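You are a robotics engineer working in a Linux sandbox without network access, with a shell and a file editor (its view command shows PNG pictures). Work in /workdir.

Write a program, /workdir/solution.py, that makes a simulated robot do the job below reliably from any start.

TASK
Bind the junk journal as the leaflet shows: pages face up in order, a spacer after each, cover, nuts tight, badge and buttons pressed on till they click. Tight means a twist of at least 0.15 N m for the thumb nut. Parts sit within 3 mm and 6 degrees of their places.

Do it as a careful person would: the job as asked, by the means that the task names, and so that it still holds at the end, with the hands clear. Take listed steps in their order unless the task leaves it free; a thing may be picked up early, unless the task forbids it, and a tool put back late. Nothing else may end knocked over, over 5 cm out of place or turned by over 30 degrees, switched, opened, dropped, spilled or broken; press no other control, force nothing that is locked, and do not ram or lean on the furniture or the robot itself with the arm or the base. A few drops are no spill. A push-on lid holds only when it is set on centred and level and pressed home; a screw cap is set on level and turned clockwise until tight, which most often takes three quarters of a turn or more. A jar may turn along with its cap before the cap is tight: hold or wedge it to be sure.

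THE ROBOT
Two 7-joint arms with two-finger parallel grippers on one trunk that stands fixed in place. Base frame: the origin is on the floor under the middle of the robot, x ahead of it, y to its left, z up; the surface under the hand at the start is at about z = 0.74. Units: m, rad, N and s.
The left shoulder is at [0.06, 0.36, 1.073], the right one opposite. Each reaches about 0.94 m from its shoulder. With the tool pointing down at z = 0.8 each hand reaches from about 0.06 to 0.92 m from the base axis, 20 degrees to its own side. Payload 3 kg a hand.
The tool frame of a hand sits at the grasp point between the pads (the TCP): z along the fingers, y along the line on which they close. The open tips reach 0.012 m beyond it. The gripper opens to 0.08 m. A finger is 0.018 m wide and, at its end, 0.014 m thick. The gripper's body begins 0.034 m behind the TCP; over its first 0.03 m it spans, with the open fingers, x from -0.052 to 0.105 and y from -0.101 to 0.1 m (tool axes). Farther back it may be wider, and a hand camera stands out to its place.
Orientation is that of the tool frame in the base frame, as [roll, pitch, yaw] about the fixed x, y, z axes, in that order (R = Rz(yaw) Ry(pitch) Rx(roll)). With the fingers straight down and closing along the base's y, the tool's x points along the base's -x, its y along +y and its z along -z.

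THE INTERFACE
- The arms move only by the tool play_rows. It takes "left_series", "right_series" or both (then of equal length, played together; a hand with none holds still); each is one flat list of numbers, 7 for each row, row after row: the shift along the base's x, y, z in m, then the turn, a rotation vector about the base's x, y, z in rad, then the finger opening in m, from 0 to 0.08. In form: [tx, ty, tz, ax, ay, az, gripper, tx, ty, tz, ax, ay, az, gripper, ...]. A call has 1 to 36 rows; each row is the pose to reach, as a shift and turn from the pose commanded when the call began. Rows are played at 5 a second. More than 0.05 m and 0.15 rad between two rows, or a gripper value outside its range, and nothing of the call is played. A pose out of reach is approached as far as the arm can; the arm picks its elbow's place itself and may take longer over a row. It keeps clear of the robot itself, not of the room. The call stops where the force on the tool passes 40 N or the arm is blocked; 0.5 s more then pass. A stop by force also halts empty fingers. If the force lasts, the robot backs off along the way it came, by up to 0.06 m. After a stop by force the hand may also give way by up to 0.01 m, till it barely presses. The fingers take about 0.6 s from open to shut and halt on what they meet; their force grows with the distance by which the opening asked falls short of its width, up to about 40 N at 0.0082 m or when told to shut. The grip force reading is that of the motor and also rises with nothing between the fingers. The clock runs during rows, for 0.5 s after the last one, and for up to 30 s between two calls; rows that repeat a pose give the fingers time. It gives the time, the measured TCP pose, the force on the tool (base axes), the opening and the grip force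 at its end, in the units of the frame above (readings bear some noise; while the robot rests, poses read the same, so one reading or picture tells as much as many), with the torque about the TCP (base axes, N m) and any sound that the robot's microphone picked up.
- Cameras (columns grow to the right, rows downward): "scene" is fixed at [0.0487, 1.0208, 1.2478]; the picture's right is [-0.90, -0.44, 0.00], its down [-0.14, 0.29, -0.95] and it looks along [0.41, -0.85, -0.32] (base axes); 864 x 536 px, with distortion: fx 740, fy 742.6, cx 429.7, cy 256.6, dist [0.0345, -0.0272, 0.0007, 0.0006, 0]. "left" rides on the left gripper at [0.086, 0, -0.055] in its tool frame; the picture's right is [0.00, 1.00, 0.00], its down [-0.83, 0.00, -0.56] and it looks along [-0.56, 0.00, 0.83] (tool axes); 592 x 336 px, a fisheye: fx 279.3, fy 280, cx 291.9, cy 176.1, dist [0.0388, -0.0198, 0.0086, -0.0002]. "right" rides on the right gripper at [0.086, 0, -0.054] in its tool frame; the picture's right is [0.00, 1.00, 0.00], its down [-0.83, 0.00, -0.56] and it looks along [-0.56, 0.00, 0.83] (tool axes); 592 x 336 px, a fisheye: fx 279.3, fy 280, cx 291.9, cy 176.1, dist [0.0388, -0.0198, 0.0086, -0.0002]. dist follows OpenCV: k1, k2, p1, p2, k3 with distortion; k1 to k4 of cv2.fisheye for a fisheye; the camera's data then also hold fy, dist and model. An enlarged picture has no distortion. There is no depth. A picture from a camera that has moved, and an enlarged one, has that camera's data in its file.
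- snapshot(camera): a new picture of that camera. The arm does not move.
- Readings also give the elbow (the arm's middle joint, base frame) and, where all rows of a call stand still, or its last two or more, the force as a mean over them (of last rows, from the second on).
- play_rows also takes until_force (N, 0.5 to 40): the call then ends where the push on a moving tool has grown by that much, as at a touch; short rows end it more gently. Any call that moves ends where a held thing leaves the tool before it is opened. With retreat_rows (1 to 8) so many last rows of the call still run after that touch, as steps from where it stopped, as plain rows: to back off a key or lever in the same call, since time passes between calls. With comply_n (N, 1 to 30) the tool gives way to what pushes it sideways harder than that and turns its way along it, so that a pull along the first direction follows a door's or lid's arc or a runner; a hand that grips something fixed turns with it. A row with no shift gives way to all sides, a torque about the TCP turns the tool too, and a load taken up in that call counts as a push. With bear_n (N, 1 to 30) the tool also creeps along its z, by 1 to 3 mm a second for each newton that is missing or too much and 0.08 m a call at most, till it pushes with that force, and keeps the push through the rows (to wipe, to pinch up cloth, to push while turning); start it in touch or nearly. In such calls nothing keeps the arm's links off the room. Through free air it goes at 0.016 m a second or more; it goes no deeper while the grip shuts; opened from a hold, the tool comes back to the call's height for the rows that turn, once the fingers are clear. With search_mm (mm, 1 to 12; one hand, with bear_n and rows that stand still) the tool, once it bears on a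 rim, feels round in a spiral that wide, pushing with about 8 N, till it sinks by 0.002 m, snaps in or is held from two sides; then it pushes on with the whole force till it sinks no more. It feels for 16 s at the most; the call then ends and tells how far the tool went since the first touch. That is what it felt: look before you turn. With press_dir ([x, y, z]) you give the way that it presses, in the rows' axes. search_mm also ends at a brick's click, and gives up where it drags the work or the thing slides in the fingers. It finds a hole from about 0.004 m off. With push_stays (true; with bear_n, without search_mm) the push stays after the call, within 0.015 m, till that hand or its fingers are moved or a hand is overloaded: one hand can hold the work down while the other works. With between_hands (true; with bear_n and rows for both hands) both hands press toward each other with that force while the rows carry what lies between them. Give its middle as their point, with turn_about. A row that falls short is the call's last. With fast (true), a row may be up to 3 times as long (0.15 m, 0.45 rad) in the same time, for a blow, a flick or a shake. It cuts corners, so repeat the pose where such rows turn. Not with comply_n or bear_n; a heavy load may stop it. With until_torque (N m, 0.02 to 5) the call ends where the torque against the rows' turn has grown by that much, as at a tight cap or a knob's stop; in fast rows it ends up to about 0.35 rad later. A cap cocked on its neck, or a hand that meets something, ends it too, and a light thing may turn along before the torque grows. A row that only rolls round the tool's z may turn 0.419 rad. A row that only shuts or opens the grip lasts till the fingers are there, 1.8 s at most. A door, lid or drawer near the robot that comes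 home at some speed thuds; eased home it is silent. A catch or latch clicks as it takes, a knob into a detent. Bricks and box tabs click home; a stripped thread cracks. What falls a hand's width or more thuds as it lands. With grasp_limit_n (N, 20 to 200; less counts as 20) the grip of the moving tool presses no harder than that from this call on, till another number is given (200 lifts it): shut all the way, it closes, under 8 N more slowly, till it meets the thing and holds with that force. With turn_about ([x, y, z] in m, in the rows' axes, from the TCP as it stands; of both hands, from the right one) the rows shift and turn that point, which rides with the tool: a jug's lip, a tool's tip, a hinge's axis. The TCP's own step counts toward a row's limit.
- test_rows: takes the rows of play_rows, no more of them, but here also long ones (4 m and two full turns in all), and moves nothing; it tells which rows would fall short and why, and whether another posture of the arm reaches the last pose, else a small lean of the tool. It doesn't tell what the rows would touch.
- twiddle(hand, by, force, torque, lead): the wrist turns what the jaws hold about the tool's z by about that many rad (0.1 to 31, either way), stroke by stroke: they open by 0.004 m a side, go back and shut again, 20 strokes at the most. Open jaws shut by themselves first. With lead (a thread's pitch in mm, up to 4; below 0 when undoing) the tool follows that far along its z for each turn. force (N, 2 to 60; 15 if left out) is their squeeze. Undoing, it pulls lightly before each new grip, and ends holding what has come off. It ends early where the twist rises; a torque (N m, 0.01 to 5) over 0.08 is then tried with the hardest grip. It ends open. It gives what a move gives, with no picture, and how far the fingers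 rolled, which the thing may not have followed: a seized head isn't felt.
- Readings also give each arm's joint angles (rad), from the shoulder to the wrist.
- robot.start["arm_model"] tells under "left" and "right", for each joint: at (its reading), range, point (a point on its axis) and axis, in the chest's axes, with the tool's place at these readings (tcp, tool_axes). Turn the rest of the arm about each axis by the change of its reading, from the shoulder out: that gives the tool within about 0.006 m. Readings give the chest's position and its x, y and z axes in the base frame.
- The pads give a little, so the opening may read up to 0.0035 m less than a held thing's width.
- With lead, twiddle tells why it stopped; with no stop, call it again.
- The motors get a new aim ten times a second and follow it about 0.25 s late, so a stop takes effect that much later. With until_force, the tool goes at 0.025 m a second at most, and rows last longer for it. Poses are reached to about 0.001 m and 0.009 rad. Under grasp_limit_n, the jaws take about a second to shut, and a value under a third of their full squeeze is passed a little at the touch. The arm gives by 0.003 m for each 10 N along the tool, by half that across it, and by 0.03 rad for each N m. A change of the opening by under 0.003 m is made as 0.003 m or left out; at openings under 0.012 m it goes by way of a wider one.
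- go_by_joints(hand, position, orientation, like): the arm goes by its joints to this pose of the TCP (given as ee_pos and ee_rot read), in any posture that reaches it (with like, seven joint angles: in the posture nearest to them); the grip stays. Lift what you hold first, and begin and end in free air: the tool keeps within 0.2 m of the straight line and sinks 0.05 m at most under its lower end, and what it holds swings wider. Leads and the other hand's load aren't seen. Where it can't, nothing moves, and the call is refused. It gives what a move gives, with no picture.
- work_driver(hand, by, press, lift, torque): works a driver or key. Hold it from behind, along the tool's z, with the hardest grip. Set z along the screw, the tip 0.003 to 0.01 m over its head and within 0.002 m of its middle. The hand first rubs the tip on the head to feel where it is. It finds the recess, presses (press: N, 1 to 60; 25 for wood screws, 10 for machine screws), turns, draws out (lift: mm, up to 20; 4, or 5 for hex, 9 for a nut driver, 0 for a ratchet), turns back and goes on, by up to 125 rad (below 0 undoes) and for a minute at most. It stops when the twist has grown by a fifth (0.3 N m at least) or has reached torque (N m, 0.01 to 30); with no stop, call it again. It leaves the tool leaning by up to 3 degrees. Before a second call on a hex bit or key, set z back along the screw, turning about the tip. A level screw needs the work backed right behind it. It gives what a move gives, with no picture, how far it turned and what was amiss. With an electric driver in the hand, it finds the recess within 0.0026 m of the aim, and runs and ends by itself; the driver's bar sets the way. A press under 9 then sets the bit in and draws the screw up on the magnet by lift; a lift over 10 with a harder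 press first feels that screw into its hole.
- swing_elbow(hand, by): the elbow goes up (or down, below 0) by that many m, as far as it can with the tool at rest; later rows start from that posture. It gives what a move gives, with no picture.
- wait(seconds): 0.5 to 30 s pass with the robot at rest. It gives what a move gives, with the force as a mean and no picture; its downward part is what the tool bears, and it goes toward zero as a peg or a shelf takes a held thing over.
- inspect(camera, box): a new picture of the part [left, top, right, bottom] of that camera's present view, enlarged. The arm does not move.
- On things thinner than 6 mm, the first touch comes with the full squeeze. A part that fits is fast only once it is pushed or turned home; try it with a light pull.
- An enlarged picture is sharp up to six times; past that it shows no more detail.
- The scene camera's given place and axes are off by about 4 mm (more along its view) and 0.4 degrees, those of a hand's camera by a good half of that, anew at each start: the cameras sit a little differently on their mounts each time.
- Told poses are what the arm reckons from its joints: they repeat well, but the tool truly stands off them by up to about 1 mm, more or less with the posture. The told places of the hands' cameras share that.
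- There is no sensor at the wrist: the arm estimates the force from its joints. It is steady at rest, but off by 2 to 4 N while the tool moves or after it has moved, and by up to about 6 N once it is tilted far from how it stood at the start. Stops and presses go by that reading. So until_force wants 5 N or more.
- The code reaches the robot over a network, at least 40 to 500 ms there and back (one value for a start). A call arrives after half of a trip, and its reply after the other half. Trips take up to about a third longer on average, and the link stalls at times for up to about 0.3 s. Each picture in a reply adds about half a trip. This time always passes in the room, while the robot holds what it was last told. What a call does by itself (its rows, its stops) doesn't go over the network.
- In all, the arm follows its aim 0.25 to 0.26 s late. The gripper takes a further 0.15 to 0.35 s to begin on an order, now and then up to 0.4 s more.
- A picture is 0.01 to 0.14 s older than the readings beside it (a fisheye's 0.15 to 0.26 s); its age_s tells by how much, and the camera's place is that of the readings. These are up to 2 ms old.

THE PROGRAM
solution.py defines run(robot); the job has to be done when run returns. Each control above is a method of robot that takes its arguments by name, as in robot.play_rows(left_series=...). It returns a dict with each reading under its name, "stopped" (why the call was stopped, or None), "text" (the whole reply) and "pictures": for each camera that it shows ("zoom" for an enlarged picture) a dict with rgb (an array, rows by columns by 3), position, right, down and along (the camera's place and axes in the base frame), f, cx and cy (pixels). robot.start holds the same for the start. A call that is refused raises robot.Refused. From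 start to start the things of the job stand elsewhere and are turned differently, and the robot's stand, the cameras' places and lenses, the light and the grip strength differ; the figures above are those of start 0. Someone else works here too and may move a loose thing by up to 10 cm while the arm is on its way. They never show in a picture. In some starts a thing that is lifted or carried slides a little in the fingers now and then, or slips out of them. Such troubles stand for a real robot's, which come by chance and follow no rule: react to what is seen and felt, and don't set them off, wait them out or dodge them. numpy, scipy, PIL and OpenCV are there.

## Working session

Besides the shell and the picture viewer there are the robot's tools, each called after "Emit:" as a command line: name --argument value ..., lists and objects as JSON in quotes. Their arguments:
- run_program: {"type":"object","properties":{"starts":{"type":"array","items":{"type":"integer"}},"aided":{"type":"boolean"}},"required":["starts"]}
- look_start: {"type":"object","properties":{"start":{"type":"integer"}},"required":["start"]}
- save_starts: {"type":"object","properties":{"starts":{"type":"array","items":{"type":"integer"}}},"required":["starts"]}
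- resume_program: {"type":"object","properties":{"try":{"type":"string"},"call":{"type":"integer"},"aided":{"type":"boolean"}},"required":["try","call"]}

Start 0 reads:
t: 0.0
left_ee_pos: [0.479, 0.3148, 0.9973]
left_ee_rot: [3.141, 0.0, 3.142]
left_ft_force: [0.0, 0.0, 0.0]
left_ft_torque: [0.0, 0.0, 0.0]
left_width: 0.08
left_finger_force: 0.0
left_joint angles: [0.03, -0.279, 0.079, 2.58, 0.028, 0.84, 0.086]
left_elbow: [0.0521, 0.354, 1.3989]
right_ee_pos: [0.5214, -0.1795, 1.0878]
right_ee_rot: [3.142, 0.0, -3.141]
right_ft_force: [0.0, 0.0, 0.0]
right_ft_torque: [0.0, 0.0, 0.0]
right_width: 0.08
right_finger_force: 0.0
right_joint angles: [0.272, -0.169, 0.096, 2.217, 0.017, 1.093, 0.36]
right_elbow: [0.0848, -0.345, 1.3981]
chest position: [-0.0001, -0.0002, 1.0729]
chest axes: [[1.0, 0.0, 0.0], [0.0, 1.0, 0.0], [0.0, 0.0, 1.0]]
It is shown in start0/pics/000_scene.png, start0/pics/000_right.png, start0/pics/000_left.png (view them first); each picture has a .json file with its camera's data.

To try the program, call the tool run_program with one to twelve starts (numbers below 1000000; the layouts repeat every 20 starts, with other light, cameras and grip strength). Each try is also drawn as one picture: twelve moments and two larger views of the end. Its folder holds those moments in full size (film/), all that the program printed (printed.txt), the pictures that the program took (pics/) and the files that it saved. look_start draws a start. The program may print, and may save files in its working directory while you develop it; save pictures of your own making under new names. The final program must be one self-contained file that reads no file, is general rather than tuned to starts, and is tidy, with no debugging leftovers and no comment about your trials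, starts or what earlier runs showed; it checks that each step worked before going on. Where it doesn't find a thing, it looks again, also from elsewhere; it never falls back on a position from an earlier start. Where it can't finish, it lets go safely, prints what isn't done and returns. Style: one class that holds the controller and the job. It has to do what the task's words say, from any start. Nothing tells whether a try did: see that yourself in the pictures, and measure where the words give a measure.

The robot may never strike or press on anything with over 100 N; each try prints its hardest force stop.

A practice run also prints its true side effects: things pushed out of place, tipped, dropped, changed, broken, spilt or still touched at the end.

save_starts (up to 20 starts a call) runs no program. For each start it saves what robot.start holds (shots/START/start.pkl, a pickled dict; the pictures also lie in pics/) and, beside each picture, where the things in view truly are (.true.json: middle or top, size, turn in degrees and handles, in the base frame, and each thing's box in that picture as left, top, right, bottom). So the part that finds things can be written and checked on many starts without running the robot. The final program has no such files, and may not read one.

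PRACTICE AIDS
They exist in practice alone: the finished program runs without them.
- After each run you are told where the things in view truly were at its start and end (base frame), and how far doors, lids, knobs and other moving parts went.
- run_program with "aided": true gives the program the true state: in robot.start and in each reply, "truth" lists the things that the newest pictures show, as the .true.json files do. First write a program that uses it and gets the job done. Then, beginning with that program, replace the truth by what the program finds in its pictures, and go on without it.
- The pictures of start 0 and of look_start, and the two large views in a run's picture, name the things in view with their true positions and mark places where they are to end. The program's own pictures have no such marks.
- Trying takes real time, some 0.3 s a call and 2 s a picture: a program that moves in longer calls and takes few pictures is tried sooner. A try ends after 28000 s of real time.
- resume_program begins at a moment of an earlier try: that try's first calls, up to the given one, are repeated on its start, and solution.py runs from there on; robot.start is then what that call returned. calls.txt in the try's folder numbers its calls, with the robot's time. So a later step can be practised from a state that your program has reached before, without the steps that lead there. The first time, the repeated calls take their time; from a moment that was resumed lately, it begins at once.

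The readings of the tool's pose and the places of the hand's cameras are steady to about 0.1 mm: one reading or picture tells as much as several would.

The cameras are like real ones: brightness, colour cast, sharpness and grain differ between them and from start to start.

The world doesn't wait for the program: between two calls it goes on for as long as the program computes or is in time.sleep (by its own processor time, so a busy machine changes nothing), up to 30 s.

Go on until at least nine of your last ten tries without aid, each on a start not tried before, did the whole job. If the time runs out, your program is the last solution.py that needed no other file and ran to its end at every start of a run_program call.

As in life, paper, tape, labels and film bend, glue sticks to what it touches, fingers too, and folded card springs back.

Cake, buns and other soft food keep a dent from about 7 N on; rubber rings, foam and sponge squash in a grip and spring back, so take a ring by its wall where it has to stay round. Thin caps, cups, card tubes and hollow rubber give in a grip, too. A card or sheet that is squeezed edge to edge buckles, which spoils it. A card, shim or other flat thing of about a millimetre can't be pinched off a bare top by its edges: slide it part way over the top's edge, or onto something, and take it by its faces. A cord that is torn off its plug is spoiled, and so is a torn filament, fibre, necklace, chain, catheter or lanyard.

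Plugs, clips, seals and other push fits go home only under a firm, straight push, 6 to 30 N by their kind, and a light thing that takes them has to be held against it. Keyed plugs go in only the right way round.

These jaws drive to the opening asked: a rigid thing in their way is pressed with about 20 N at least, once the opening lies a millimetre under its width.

```bash
cd /workdir; ls -laR . | head -50; cat start0/pics/*.json; nproc; free -g; python3 -V
```

```text
.:
total 16
drwxr-xr-x  4 agent agent 4096 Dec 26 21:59 .
drwxr-xr-x 22 root  root  4096 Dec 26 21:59 ..
drwxr-xr-x  2 agent agent 4096 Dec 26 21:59 pics
drwxr-xr-x  3 agent agent 4096 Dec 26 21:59 start0

./pics:
total 8
drwxr-xr-x 2 agent agent 4096 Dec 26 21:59 .
drwxr-xr-x 4 agent agent 4096 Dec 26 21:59 ..

./start0:
total 12
drwxr-xr-x 3 agent agent 4096 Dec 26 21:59 .
drwxr-xr-x 4 agent agent 4096 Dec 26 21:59 ..
drwxr-xr-x 2 agent agent 4096 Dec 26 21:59 pics

./start0/pics:
total 1228
drwxr-xr-x 2 agent agent   4096 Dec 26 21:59 .
drwxr-xr-x 3 agent agent   4096 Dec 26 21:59 ..
-rw-r--r-- 1 agent agent    270 Jan  1  1970 000_left.json
-rw-r--r-- 1 agent agent 327764 Jan  1  1970 000_left.png
-rw-r--r-- 1 agent agent    273 Jan  1  1970 000_right.json
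-rw-r--r-- 1 agent agent 325897 Jan  1  1970 000_right.png
-rw-r--r-- 1 agent agent    276 Jan  1  1970 000_scene.json
-rw-r--r-- 1 agent agent 576687 Jan  1  1970 000_scene.png
{"position": [0.3937, 0.3156, 1.0515], "right": [-0.0005, 1.0, 0.0005], "down": [0.8271, 0.0001, 0.562], "along": [0.562, 0.0007, -0.8271], "f": 279.3, "cx": 291.9, "cy": 176.1, "fy": 280.0, "dist": [0.0388, -0.0198, 0.0086, -0.0002], "model": "fisheye", "age_s": 0.202}{"position": [0.4366, -0.1793, 1.1419], "right": [-0.0004, 1.0, 0.0001], "down": [0.8268, 0.0002, 0.5625], "along": [0.5625, 0.0004, -0.8268], "f": 279.3, "cx": 291.9, "cy": 176.1, "fy": 280.0, "dist": [0.0388, -0.0198, 0.0086, -0.0002], "model": "fisheye", "age_s": 0.169}{"position": [0.0487, 1.0208, 1.2478], "right": [-0.8995, -0.437, 0.0], "down": [-0.1396, 0.2874, -0.9476], "along": [0.4141, -0.8523, -0.3195], "f": 740.0, "cx": 429.7, "cy": 256.6, "fy": 742.6, "dist": [0.0345, -0.0272, 0.0007, 0.0006, 0], "model": "radial", "age_s": 0.127}2
               total        used        free      shared  buff/cache   available
Mem:               3           0           3           0           0           3
Swap:              0           0           0
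Python 3.13.15
```

View /workdir/start0/pics/000_scene.png

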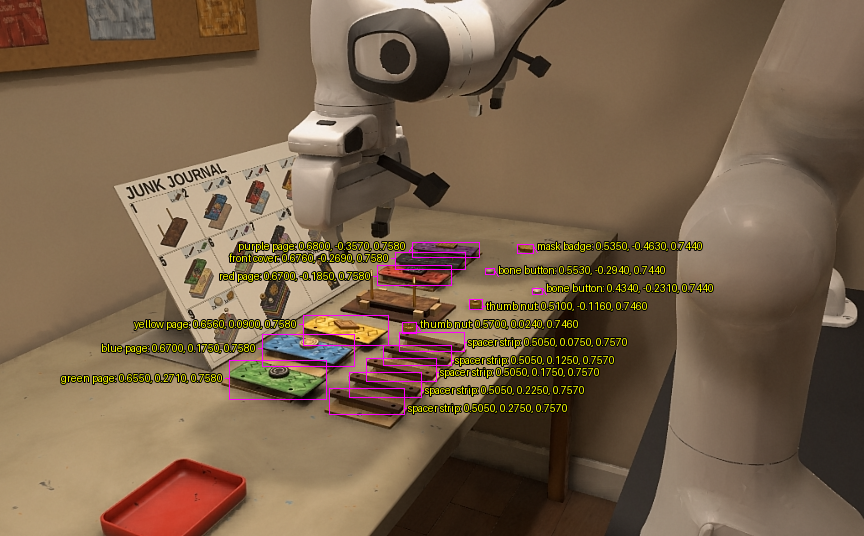

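View /workdir/start0/pics/000_right.png

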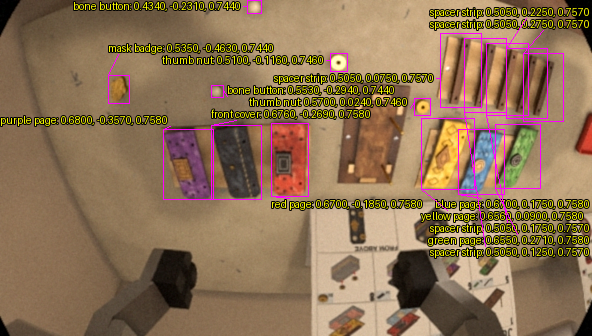

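View /workdir/start0/pics/000_left.png

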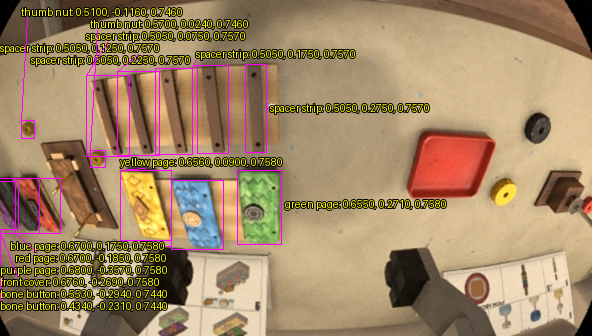

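Emit:
save_starts --starts '[0,1,2,3,4,5,6,7,8,9,10,11,12,13,14,15,16,17,18,19]'

```text
shots/0: start.pkl, pics/000_scene.true.json, pics/000_right.true.json, pics/000_left.true.json
shots/1: start.pkl, pics/000_scene.true.json, pics/000_right.true.json, pics/000_left.true.json
shots/2: start.pkl, pics/000_scene.true.json, pics/000_right.true.json, pics/000_left.true.json
shots/3: start.pkl, pics/000_scene.true.json, pics/000_right.true.json, pics/000_left.true.json
shots/4: start.pkl, pics/000_scene.true.json, pics/000_right.true.json, pics/000_left.true.json
shots/5: start.pkl, pics/000_scene.true.json, pics/000_right.true.json, pics/000_left.true.json
shots/6: start.pkl, pics/000_scene.true.json, pics/000_right.true.json, pics/000_left.true.json
shots/7: start.pkl, pics/000_scene.true.json, pics/000_right.true.json, pics/000_left.true.json
shots/8: start.pkl, pics/000_scene.true.json, pics/000_right.true.json, pics/000_left.true.json
shots/9: start.pkl, pics/000_scene.true.json, pics/000_right.true.json, pics/000_left.true.json
shots/10: start.pkl, pics/000_scene.true.json, pics/000_right.true.json, pics/000_left.true.json
shots/11: start.pkl, pics/000_scene.true.json, pics/000_right.true.json, pics/000_left.true.json
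shots/12: start.pkl, pics/000_scene.true.json, pics/000_right.true.json, pics/000_left.true.json
shots/13: start.pkl, pics/000_scene.true.json, pics/000_right.true.json, pics/000_left.true.json
shots/14: start.pkl, pics/000_scene.true.json, pics/000_right.true.json, pics/000_left.true.json
shots/15: start.pkl, pics/000_scene.true.json, pics/000_right.true.json, pics/000_left.true.json
shots/16: start.pkl, pics/000_scene.true.json, pics/000_right.true.json, pics/000_left.true.json
shots/17: start.pkl, pics/000_scene.true.json, pics/000_right.true.json, pics/000_left.true.json
shots/18: start.pkl, pics/000_scene.true.json, pics/000_right.true.json, pics/000_left.true.json
shots/19: start.pkl, pics/000_scene.true.json, pics/000_right.true.json, pics/000_left.true.json
```

```bash
cd /workdir; ls -R shots/0; cat shots/0/pics/000_scene.true.json; python3 -c "
import pickle
s=pickle.load(open('shots/0/start.pkl','rb'))
for k,v in s.items():
    if k=='pictures':
        for c,p in v.items(): print(c,{a:(b if a!='rgb' else b.shape) for a,b in p.items()})
    else: print(k,v)
"
```

```text
shots/0:
pics
start.pkl

shots/0/pics:
000_left.json
000_left.png
000_left.true.json
000_right.json
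000_right.png
000_right.true.json
000_scene.json
000_scene.png
000_scene.true.json
{"time_s": 0.0, "things": [{"name": "blue page", "centre": [0.67, 0.175, 0.758], "size": [0.056, 0.136, 0.008], "yaw": -90.0, "tilt": 0, "foot_top_z": [0.754, 0.762], "box": [262, 334, 354, 366]}, {"name": "spacer strip", "centre": [0.505, 0.275, 0.757], "size": [0.014, 0.106, 0.006], "yaw": -90.0, "tilt": 0, "foot_top_z": [0.754, 0.76], "box": [329, 388, 404, 414]}, {"name": "red page", "centre": [0.67, -0.185, 0.758], "size": [0.056, 0.136, 0.008], "yaw": -90.0, "tilt": 0, "foot_top_z": [0.754, 0.762], "box": [377, 265, 451, 285]}, {"name": "spacer strip", "centre": [0.505, 0.225, 0.757], "size": [0.014, 0.106, 0.006], "yaw": -90.0, "tilt": 0, "foot_top_z": [0.754, 0.76], "box": [349, 372, 421, 397]}, {"name": "yellow page", "centre": [0.656, 0.09, 0.758], "size": [0.056, 0.136, 0.008], "yaw": -94.0, "tilt": 0, "foot_top_z": [0.754, 0.762], "box": [303, 315, 388, 345]}, {"name": "spacer strip", "centre": [0.505, 0.175, 0.757], "size": [0.014, 0.106, 0.006], "yaw": -90.0, "tilt": 0, "foot_top_z": [0.754, 0.76], "box": [366, 358, 436, 381]}, {"name": "green page", "centre": [0.655, 0.271, 0.758], "size": [0.056, 0.136, 0.008], "yaw": -92.0, "tilt": 0, "foot_top_z": [0.754, 0.762], "box": [229, 360, 326, 399]}, {"name": "spacer strip", "centre": [0.505, 0.125, 0.757], "size": [0.014, 0.106, 0.006], "yaw": -90.0, "tilt": 0, "foot_top_z": [0.754, 0.76], "box": [383, 345, 451, 365]}, {"name": "purple page", "centre": [0.68, -0.357, 0.758], "size": [0.056, 0.136, 0.008], "yaw": -86.0, "tilt": 0, "foot_top_z": [0.754, 0.762], "box": [412, 242, 479, 257]}, {"name": "spacer strip", "centre": [0.505, 0.075, 0.757], "size": [0.014, 0.106, 0.006], "yaw": -90.0, "tilt": 0, "foot_top_z": [0.754, 0.76],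 "box": [399, 332, 464, 351]}, {"name": "front cover", "centre": [0.676, -0.269, 0.758], "size": [0.056, 0.136, 0.009], "yaw": -83.0, "tilt": 0, "foot_top_z": [0.754, 0.763], "box": [395, 252, 465, 269]}, {"name": "thumb nut", "centre": [0.57, 0.024, 0.746], "size": [0.023, 0.023, 0.012], "yaw": -37.0, "tilt": 0, "foot_top_z": [0.74, 0.752], "box": [402, 322, 416, 333]}, {"name": "thumb nut", "centre": [0.51, -0.116, 0.746], "size": [0.023, 0.023, 0.012], "yaw": -78.0, "tilt": 0, "foot_top_z": [0.74, 0.752], "box": [469, 299, 482, 309]}, {"name": "mask badge", "centre": [0.535, -0.463, 0.744], "size": [0.031, 0.046, 0.008], "yaw": -122.0, "tilt": 0, "foot_top_z": [0.74, 0.748], "box": [517, 244, 533, 253]}, {"name": "bone button", "centre": [0.553, -0.294, 0.744], "size": [0.017, 0.017, 0.009], "yaw": -8.0, "tilt": 0, "foot_top_z": [0.74, 0.749], "box": [485, 268, 494, 274]}, {"name": "bone button", "centre": [0.434, -0.231, 0.744], "size": [0.017, 0.017, 0.009], "yaw": -112.0, "tilt": 0, "foot_top_z": [0.74, 0.749], "box": [532, 288, 542, 294]}]}stopped None
text t: 0.0
left_ee_pos: [0.479, 0.3148, 0.9973]
left_ee_rot: [3.141, 0.0, 3.142]
left_ft_force: [0.0, 0.0, 0.0]
left_ft_torque: [0.0, 0.0, 0.0]
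left_width: 0.08
left_finger_force: 0.0
left_joint angles: [0.03, -0.279, 0.079, 2.58, 0.028, 0.84, 0.086]
left_elbow: [0.0521, 0.354, 1.3989]
right_ee_pos: [0.5214, -0.1795, 1.0878]
right_ee_rot: [3.142, 0.0, -3.141]
right_ft_force: [0.0, 0.0, 0.0]
right_ft_torque: [0.0, 0.0, 0.0]
right_width: 0.08
right_finger_force: 0.0
right_joint angles: [0.272, -0.169, 0.096, 2.217, 0.017, 1.093, 0.36]
right_elbow: [0.0848, -0.345, 1.3981]
chest position: [-0.0001, -0.0002, 1.0729]
chest axes: [[1.0, 0.0, 0.0], [0.0, 1.0, 0.0], [0.0, 0.0, 1.0]]
t 0.0
left_ee_pos [0.479, 0.3148, 0.9973]
left_ee_rot [3.141, 0.0, 3.142]
left_ft_force [0.0, 0.0, 0.0]
left_ft_torque [0.0, 0.0, 0.0]
left_width 0.08
left_finger_force 0.0
left_joint angles [0.03, -0.279, 0.079, 2.58, 0.028, 0.84, 0.086]
left_elbow [0.0521, 0.354, 1.3989]
right_ee_pos [0.5214, -0.1795, 1.0878]
right_ee_rot [3.142, 0.0, -3.141]
right_ft_force [0.0, 0.0, 0.0]
right_ft_torque [0.0, 0.0, 0.0]
right_width 0.08
right_finger_force 0.0
right_joint angles [0.272, -0.169, 0.096, 2.217, 0.017, 1.093, 0.36]
right_elbow [0.0848, -0.345, 1.3981]
chest position [-0.0001, -0.0002, 1.0729]
chest axes [[1.0, 0.0, 0.0], [0.0, 1.0, 0.0], [0.0, 0.0, 1.0]]
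scene {'position': array([0.0487, 1.0208, 1.2478]), 'right': array([-0.8995, -0.437 ,  0.    ]), 'down': array([-0.1396,  0.2874, -0.9476]), 'along': array([ 0.4141, -0.8523, -0.3195]), 'f': 740.0, 'cx': 429.7, 'cy': 256.6, 'fy': 742.6, 'dist': array([ 0.0345, -0.0272,  0.0007,  0.0006,  0.    ]), 'model': 'radial', 'age_s': 0.127, 'rgb': (536, 864, 3)}
right {'position': array([ 0.4366, -0.1793,  1.1419]), 'right': array([-4.e-04,  1.e+00,  1.e-04]), 'down': array([8.268e-01, 2.000e-04, 5.625e-01]), 'along': array([ 5.625e-01,  4.000e-04, -8.268e-01]), 'f': 279.3, 'cx': 291.9, 'cy': 176.1, 'fy': 280.0, 'dist': array([ 0.0388, -0.0198,  0.0086, -0.0002]), 'model': 'fisheye', 'age_s': 0.169, 'rgb': (336, 592, 3)}
left {'position': array([0.3937, 0.3156, 1.0515]), 'right': array([-5.e-04,  1.e+00,  5.e-04]), 'down': array([8.271e-01, 1.000e-04, 5.620e-01]), 'along': array([ 5.620e-01,  7.000e-04, -8.271e-01]), 'f': 279.3, 'cx': 291.9, 'cy': 176.1, 'fy': 280.0, 'dist': array([ 0.0388, -0.0198,  0.0086, -0.0002]), 'model': 'fisheye', 'age_s': 0.202, 'rgb': (336, 592, 3)}
arm_model {'left': {'at': [0.02932, -0.27855, 0.07871, 2.58029, 0.02845, 0.83968, 0.08552], 'range': [[-2.86234, 2.86234], [-1.72788, 1.72788], [-2.86234, 2.86234], [0.10472, 3.03687], [-2.86234, 2.86234], [-0.57596, 3.12414], [-3.64774, 2.07694]], 'point': [[0.06, 0.36, 0.0], [0.06, 0.36, 0.0], [-0.0268, 0.3625, 0.3038], [0.052, 0.3537, 0.3264], [0.3914, 0.3223, 0.1313], [0.3914, 0.3223, 0.1313], [0.479, 0.3148, 0.0242]], 'axis': [[0.0, 0.0, -1.0], [0.0293, 0.9996, 0.0], [0.2748, -0.008, -0.9615], [0.1047, 0.9943, 0.0216], [-0.7414, 0.0636, 0.6681], [0.0858, 0.9963, 0.0004], [0.0004, -0.0005, 1.0]], 'slides': [False, False, False, False, False, False, False], 'tcp': [0.479, 0.3148, -0.0758], 'tool_axes': [[-1.0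, 0.0004, 0.0004], [0.0004, 1.0, 0.0005], [-0.0004, 0.0005, -1.0]]}, 'right': {'at': [0.27279, -0.16912, 0.09582, 2.21727, 0.01815, 1.09258, 0.35919], 'range': [[-2.86234, 2.86234], [-1.72788, 1.72788], [-2.86234, 2.86234], [0.10472, 3.03687], [-2.86234, 2.86234], [-0.57596, 3.12414], [-3.64774, 2.07694]], 'point': [[0.06, -0.36, 0.0], [0.06, -0.36, 0.0], [0.0088, -0.3743, 0.3115], [0.0846, -0.3449, 0.3253], [0.4388, -0.2104, 0.2219], [0.4388, -0.2104, 0.2219], [0.5212, -0.1795, 0.1149]], 'axis': [[0.0, 0.0, 1.0], [-0.2694, 0.963, 0.0], [-0.162, -0.0453, 0.9857], [-0.359, 0.9332, -0.0161], [0.8313, 0.3119, -0.4601], [-0.3512, 0.9363, 0.0], [0.0, 0.0, -1.0]], 'slides': [False, False, False, False, False, False, False], 'tcp': [0.5212, -0.1795, 0.0149], 'tool_axes': [[-1.0, 0.0003, 0.0], [0.0003, 1.0, 0.0], [0.0, 0.0, -1.0]]}}
```

```bash
cd /workdir; mkdir -p dev; python3 -c "
import pickle, numpy as np
from PIL import Image
for cam,cols in (('scene',2),('right',3),('left',3)):
  for part in range(0,20,6 if cam=='scene' else 12):
    ims=[pickle.load(open(f'shots/{i}/start.pkl','rb'))['pictures'][cam]['rgb'] for i in range(part,min(20,part+(6 if cam=='scene' else 12)))]
    while len(ims)%cols: ims.append(ims[0]*0)
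    Image.fromarray(np.vstack([np.hstack(ims[r:r+cols]) for r in range(0,len(ims),cols)])).save(f'dev/m_{cam}_{part}.png')
"; ls dev
```

```text
m_left_0.png
m_left_12.png
m_right_0.png
m_right_12.png
m_scene_0.png
m_scene_12.png
m_scene_18.png
m_scene_6.png
```

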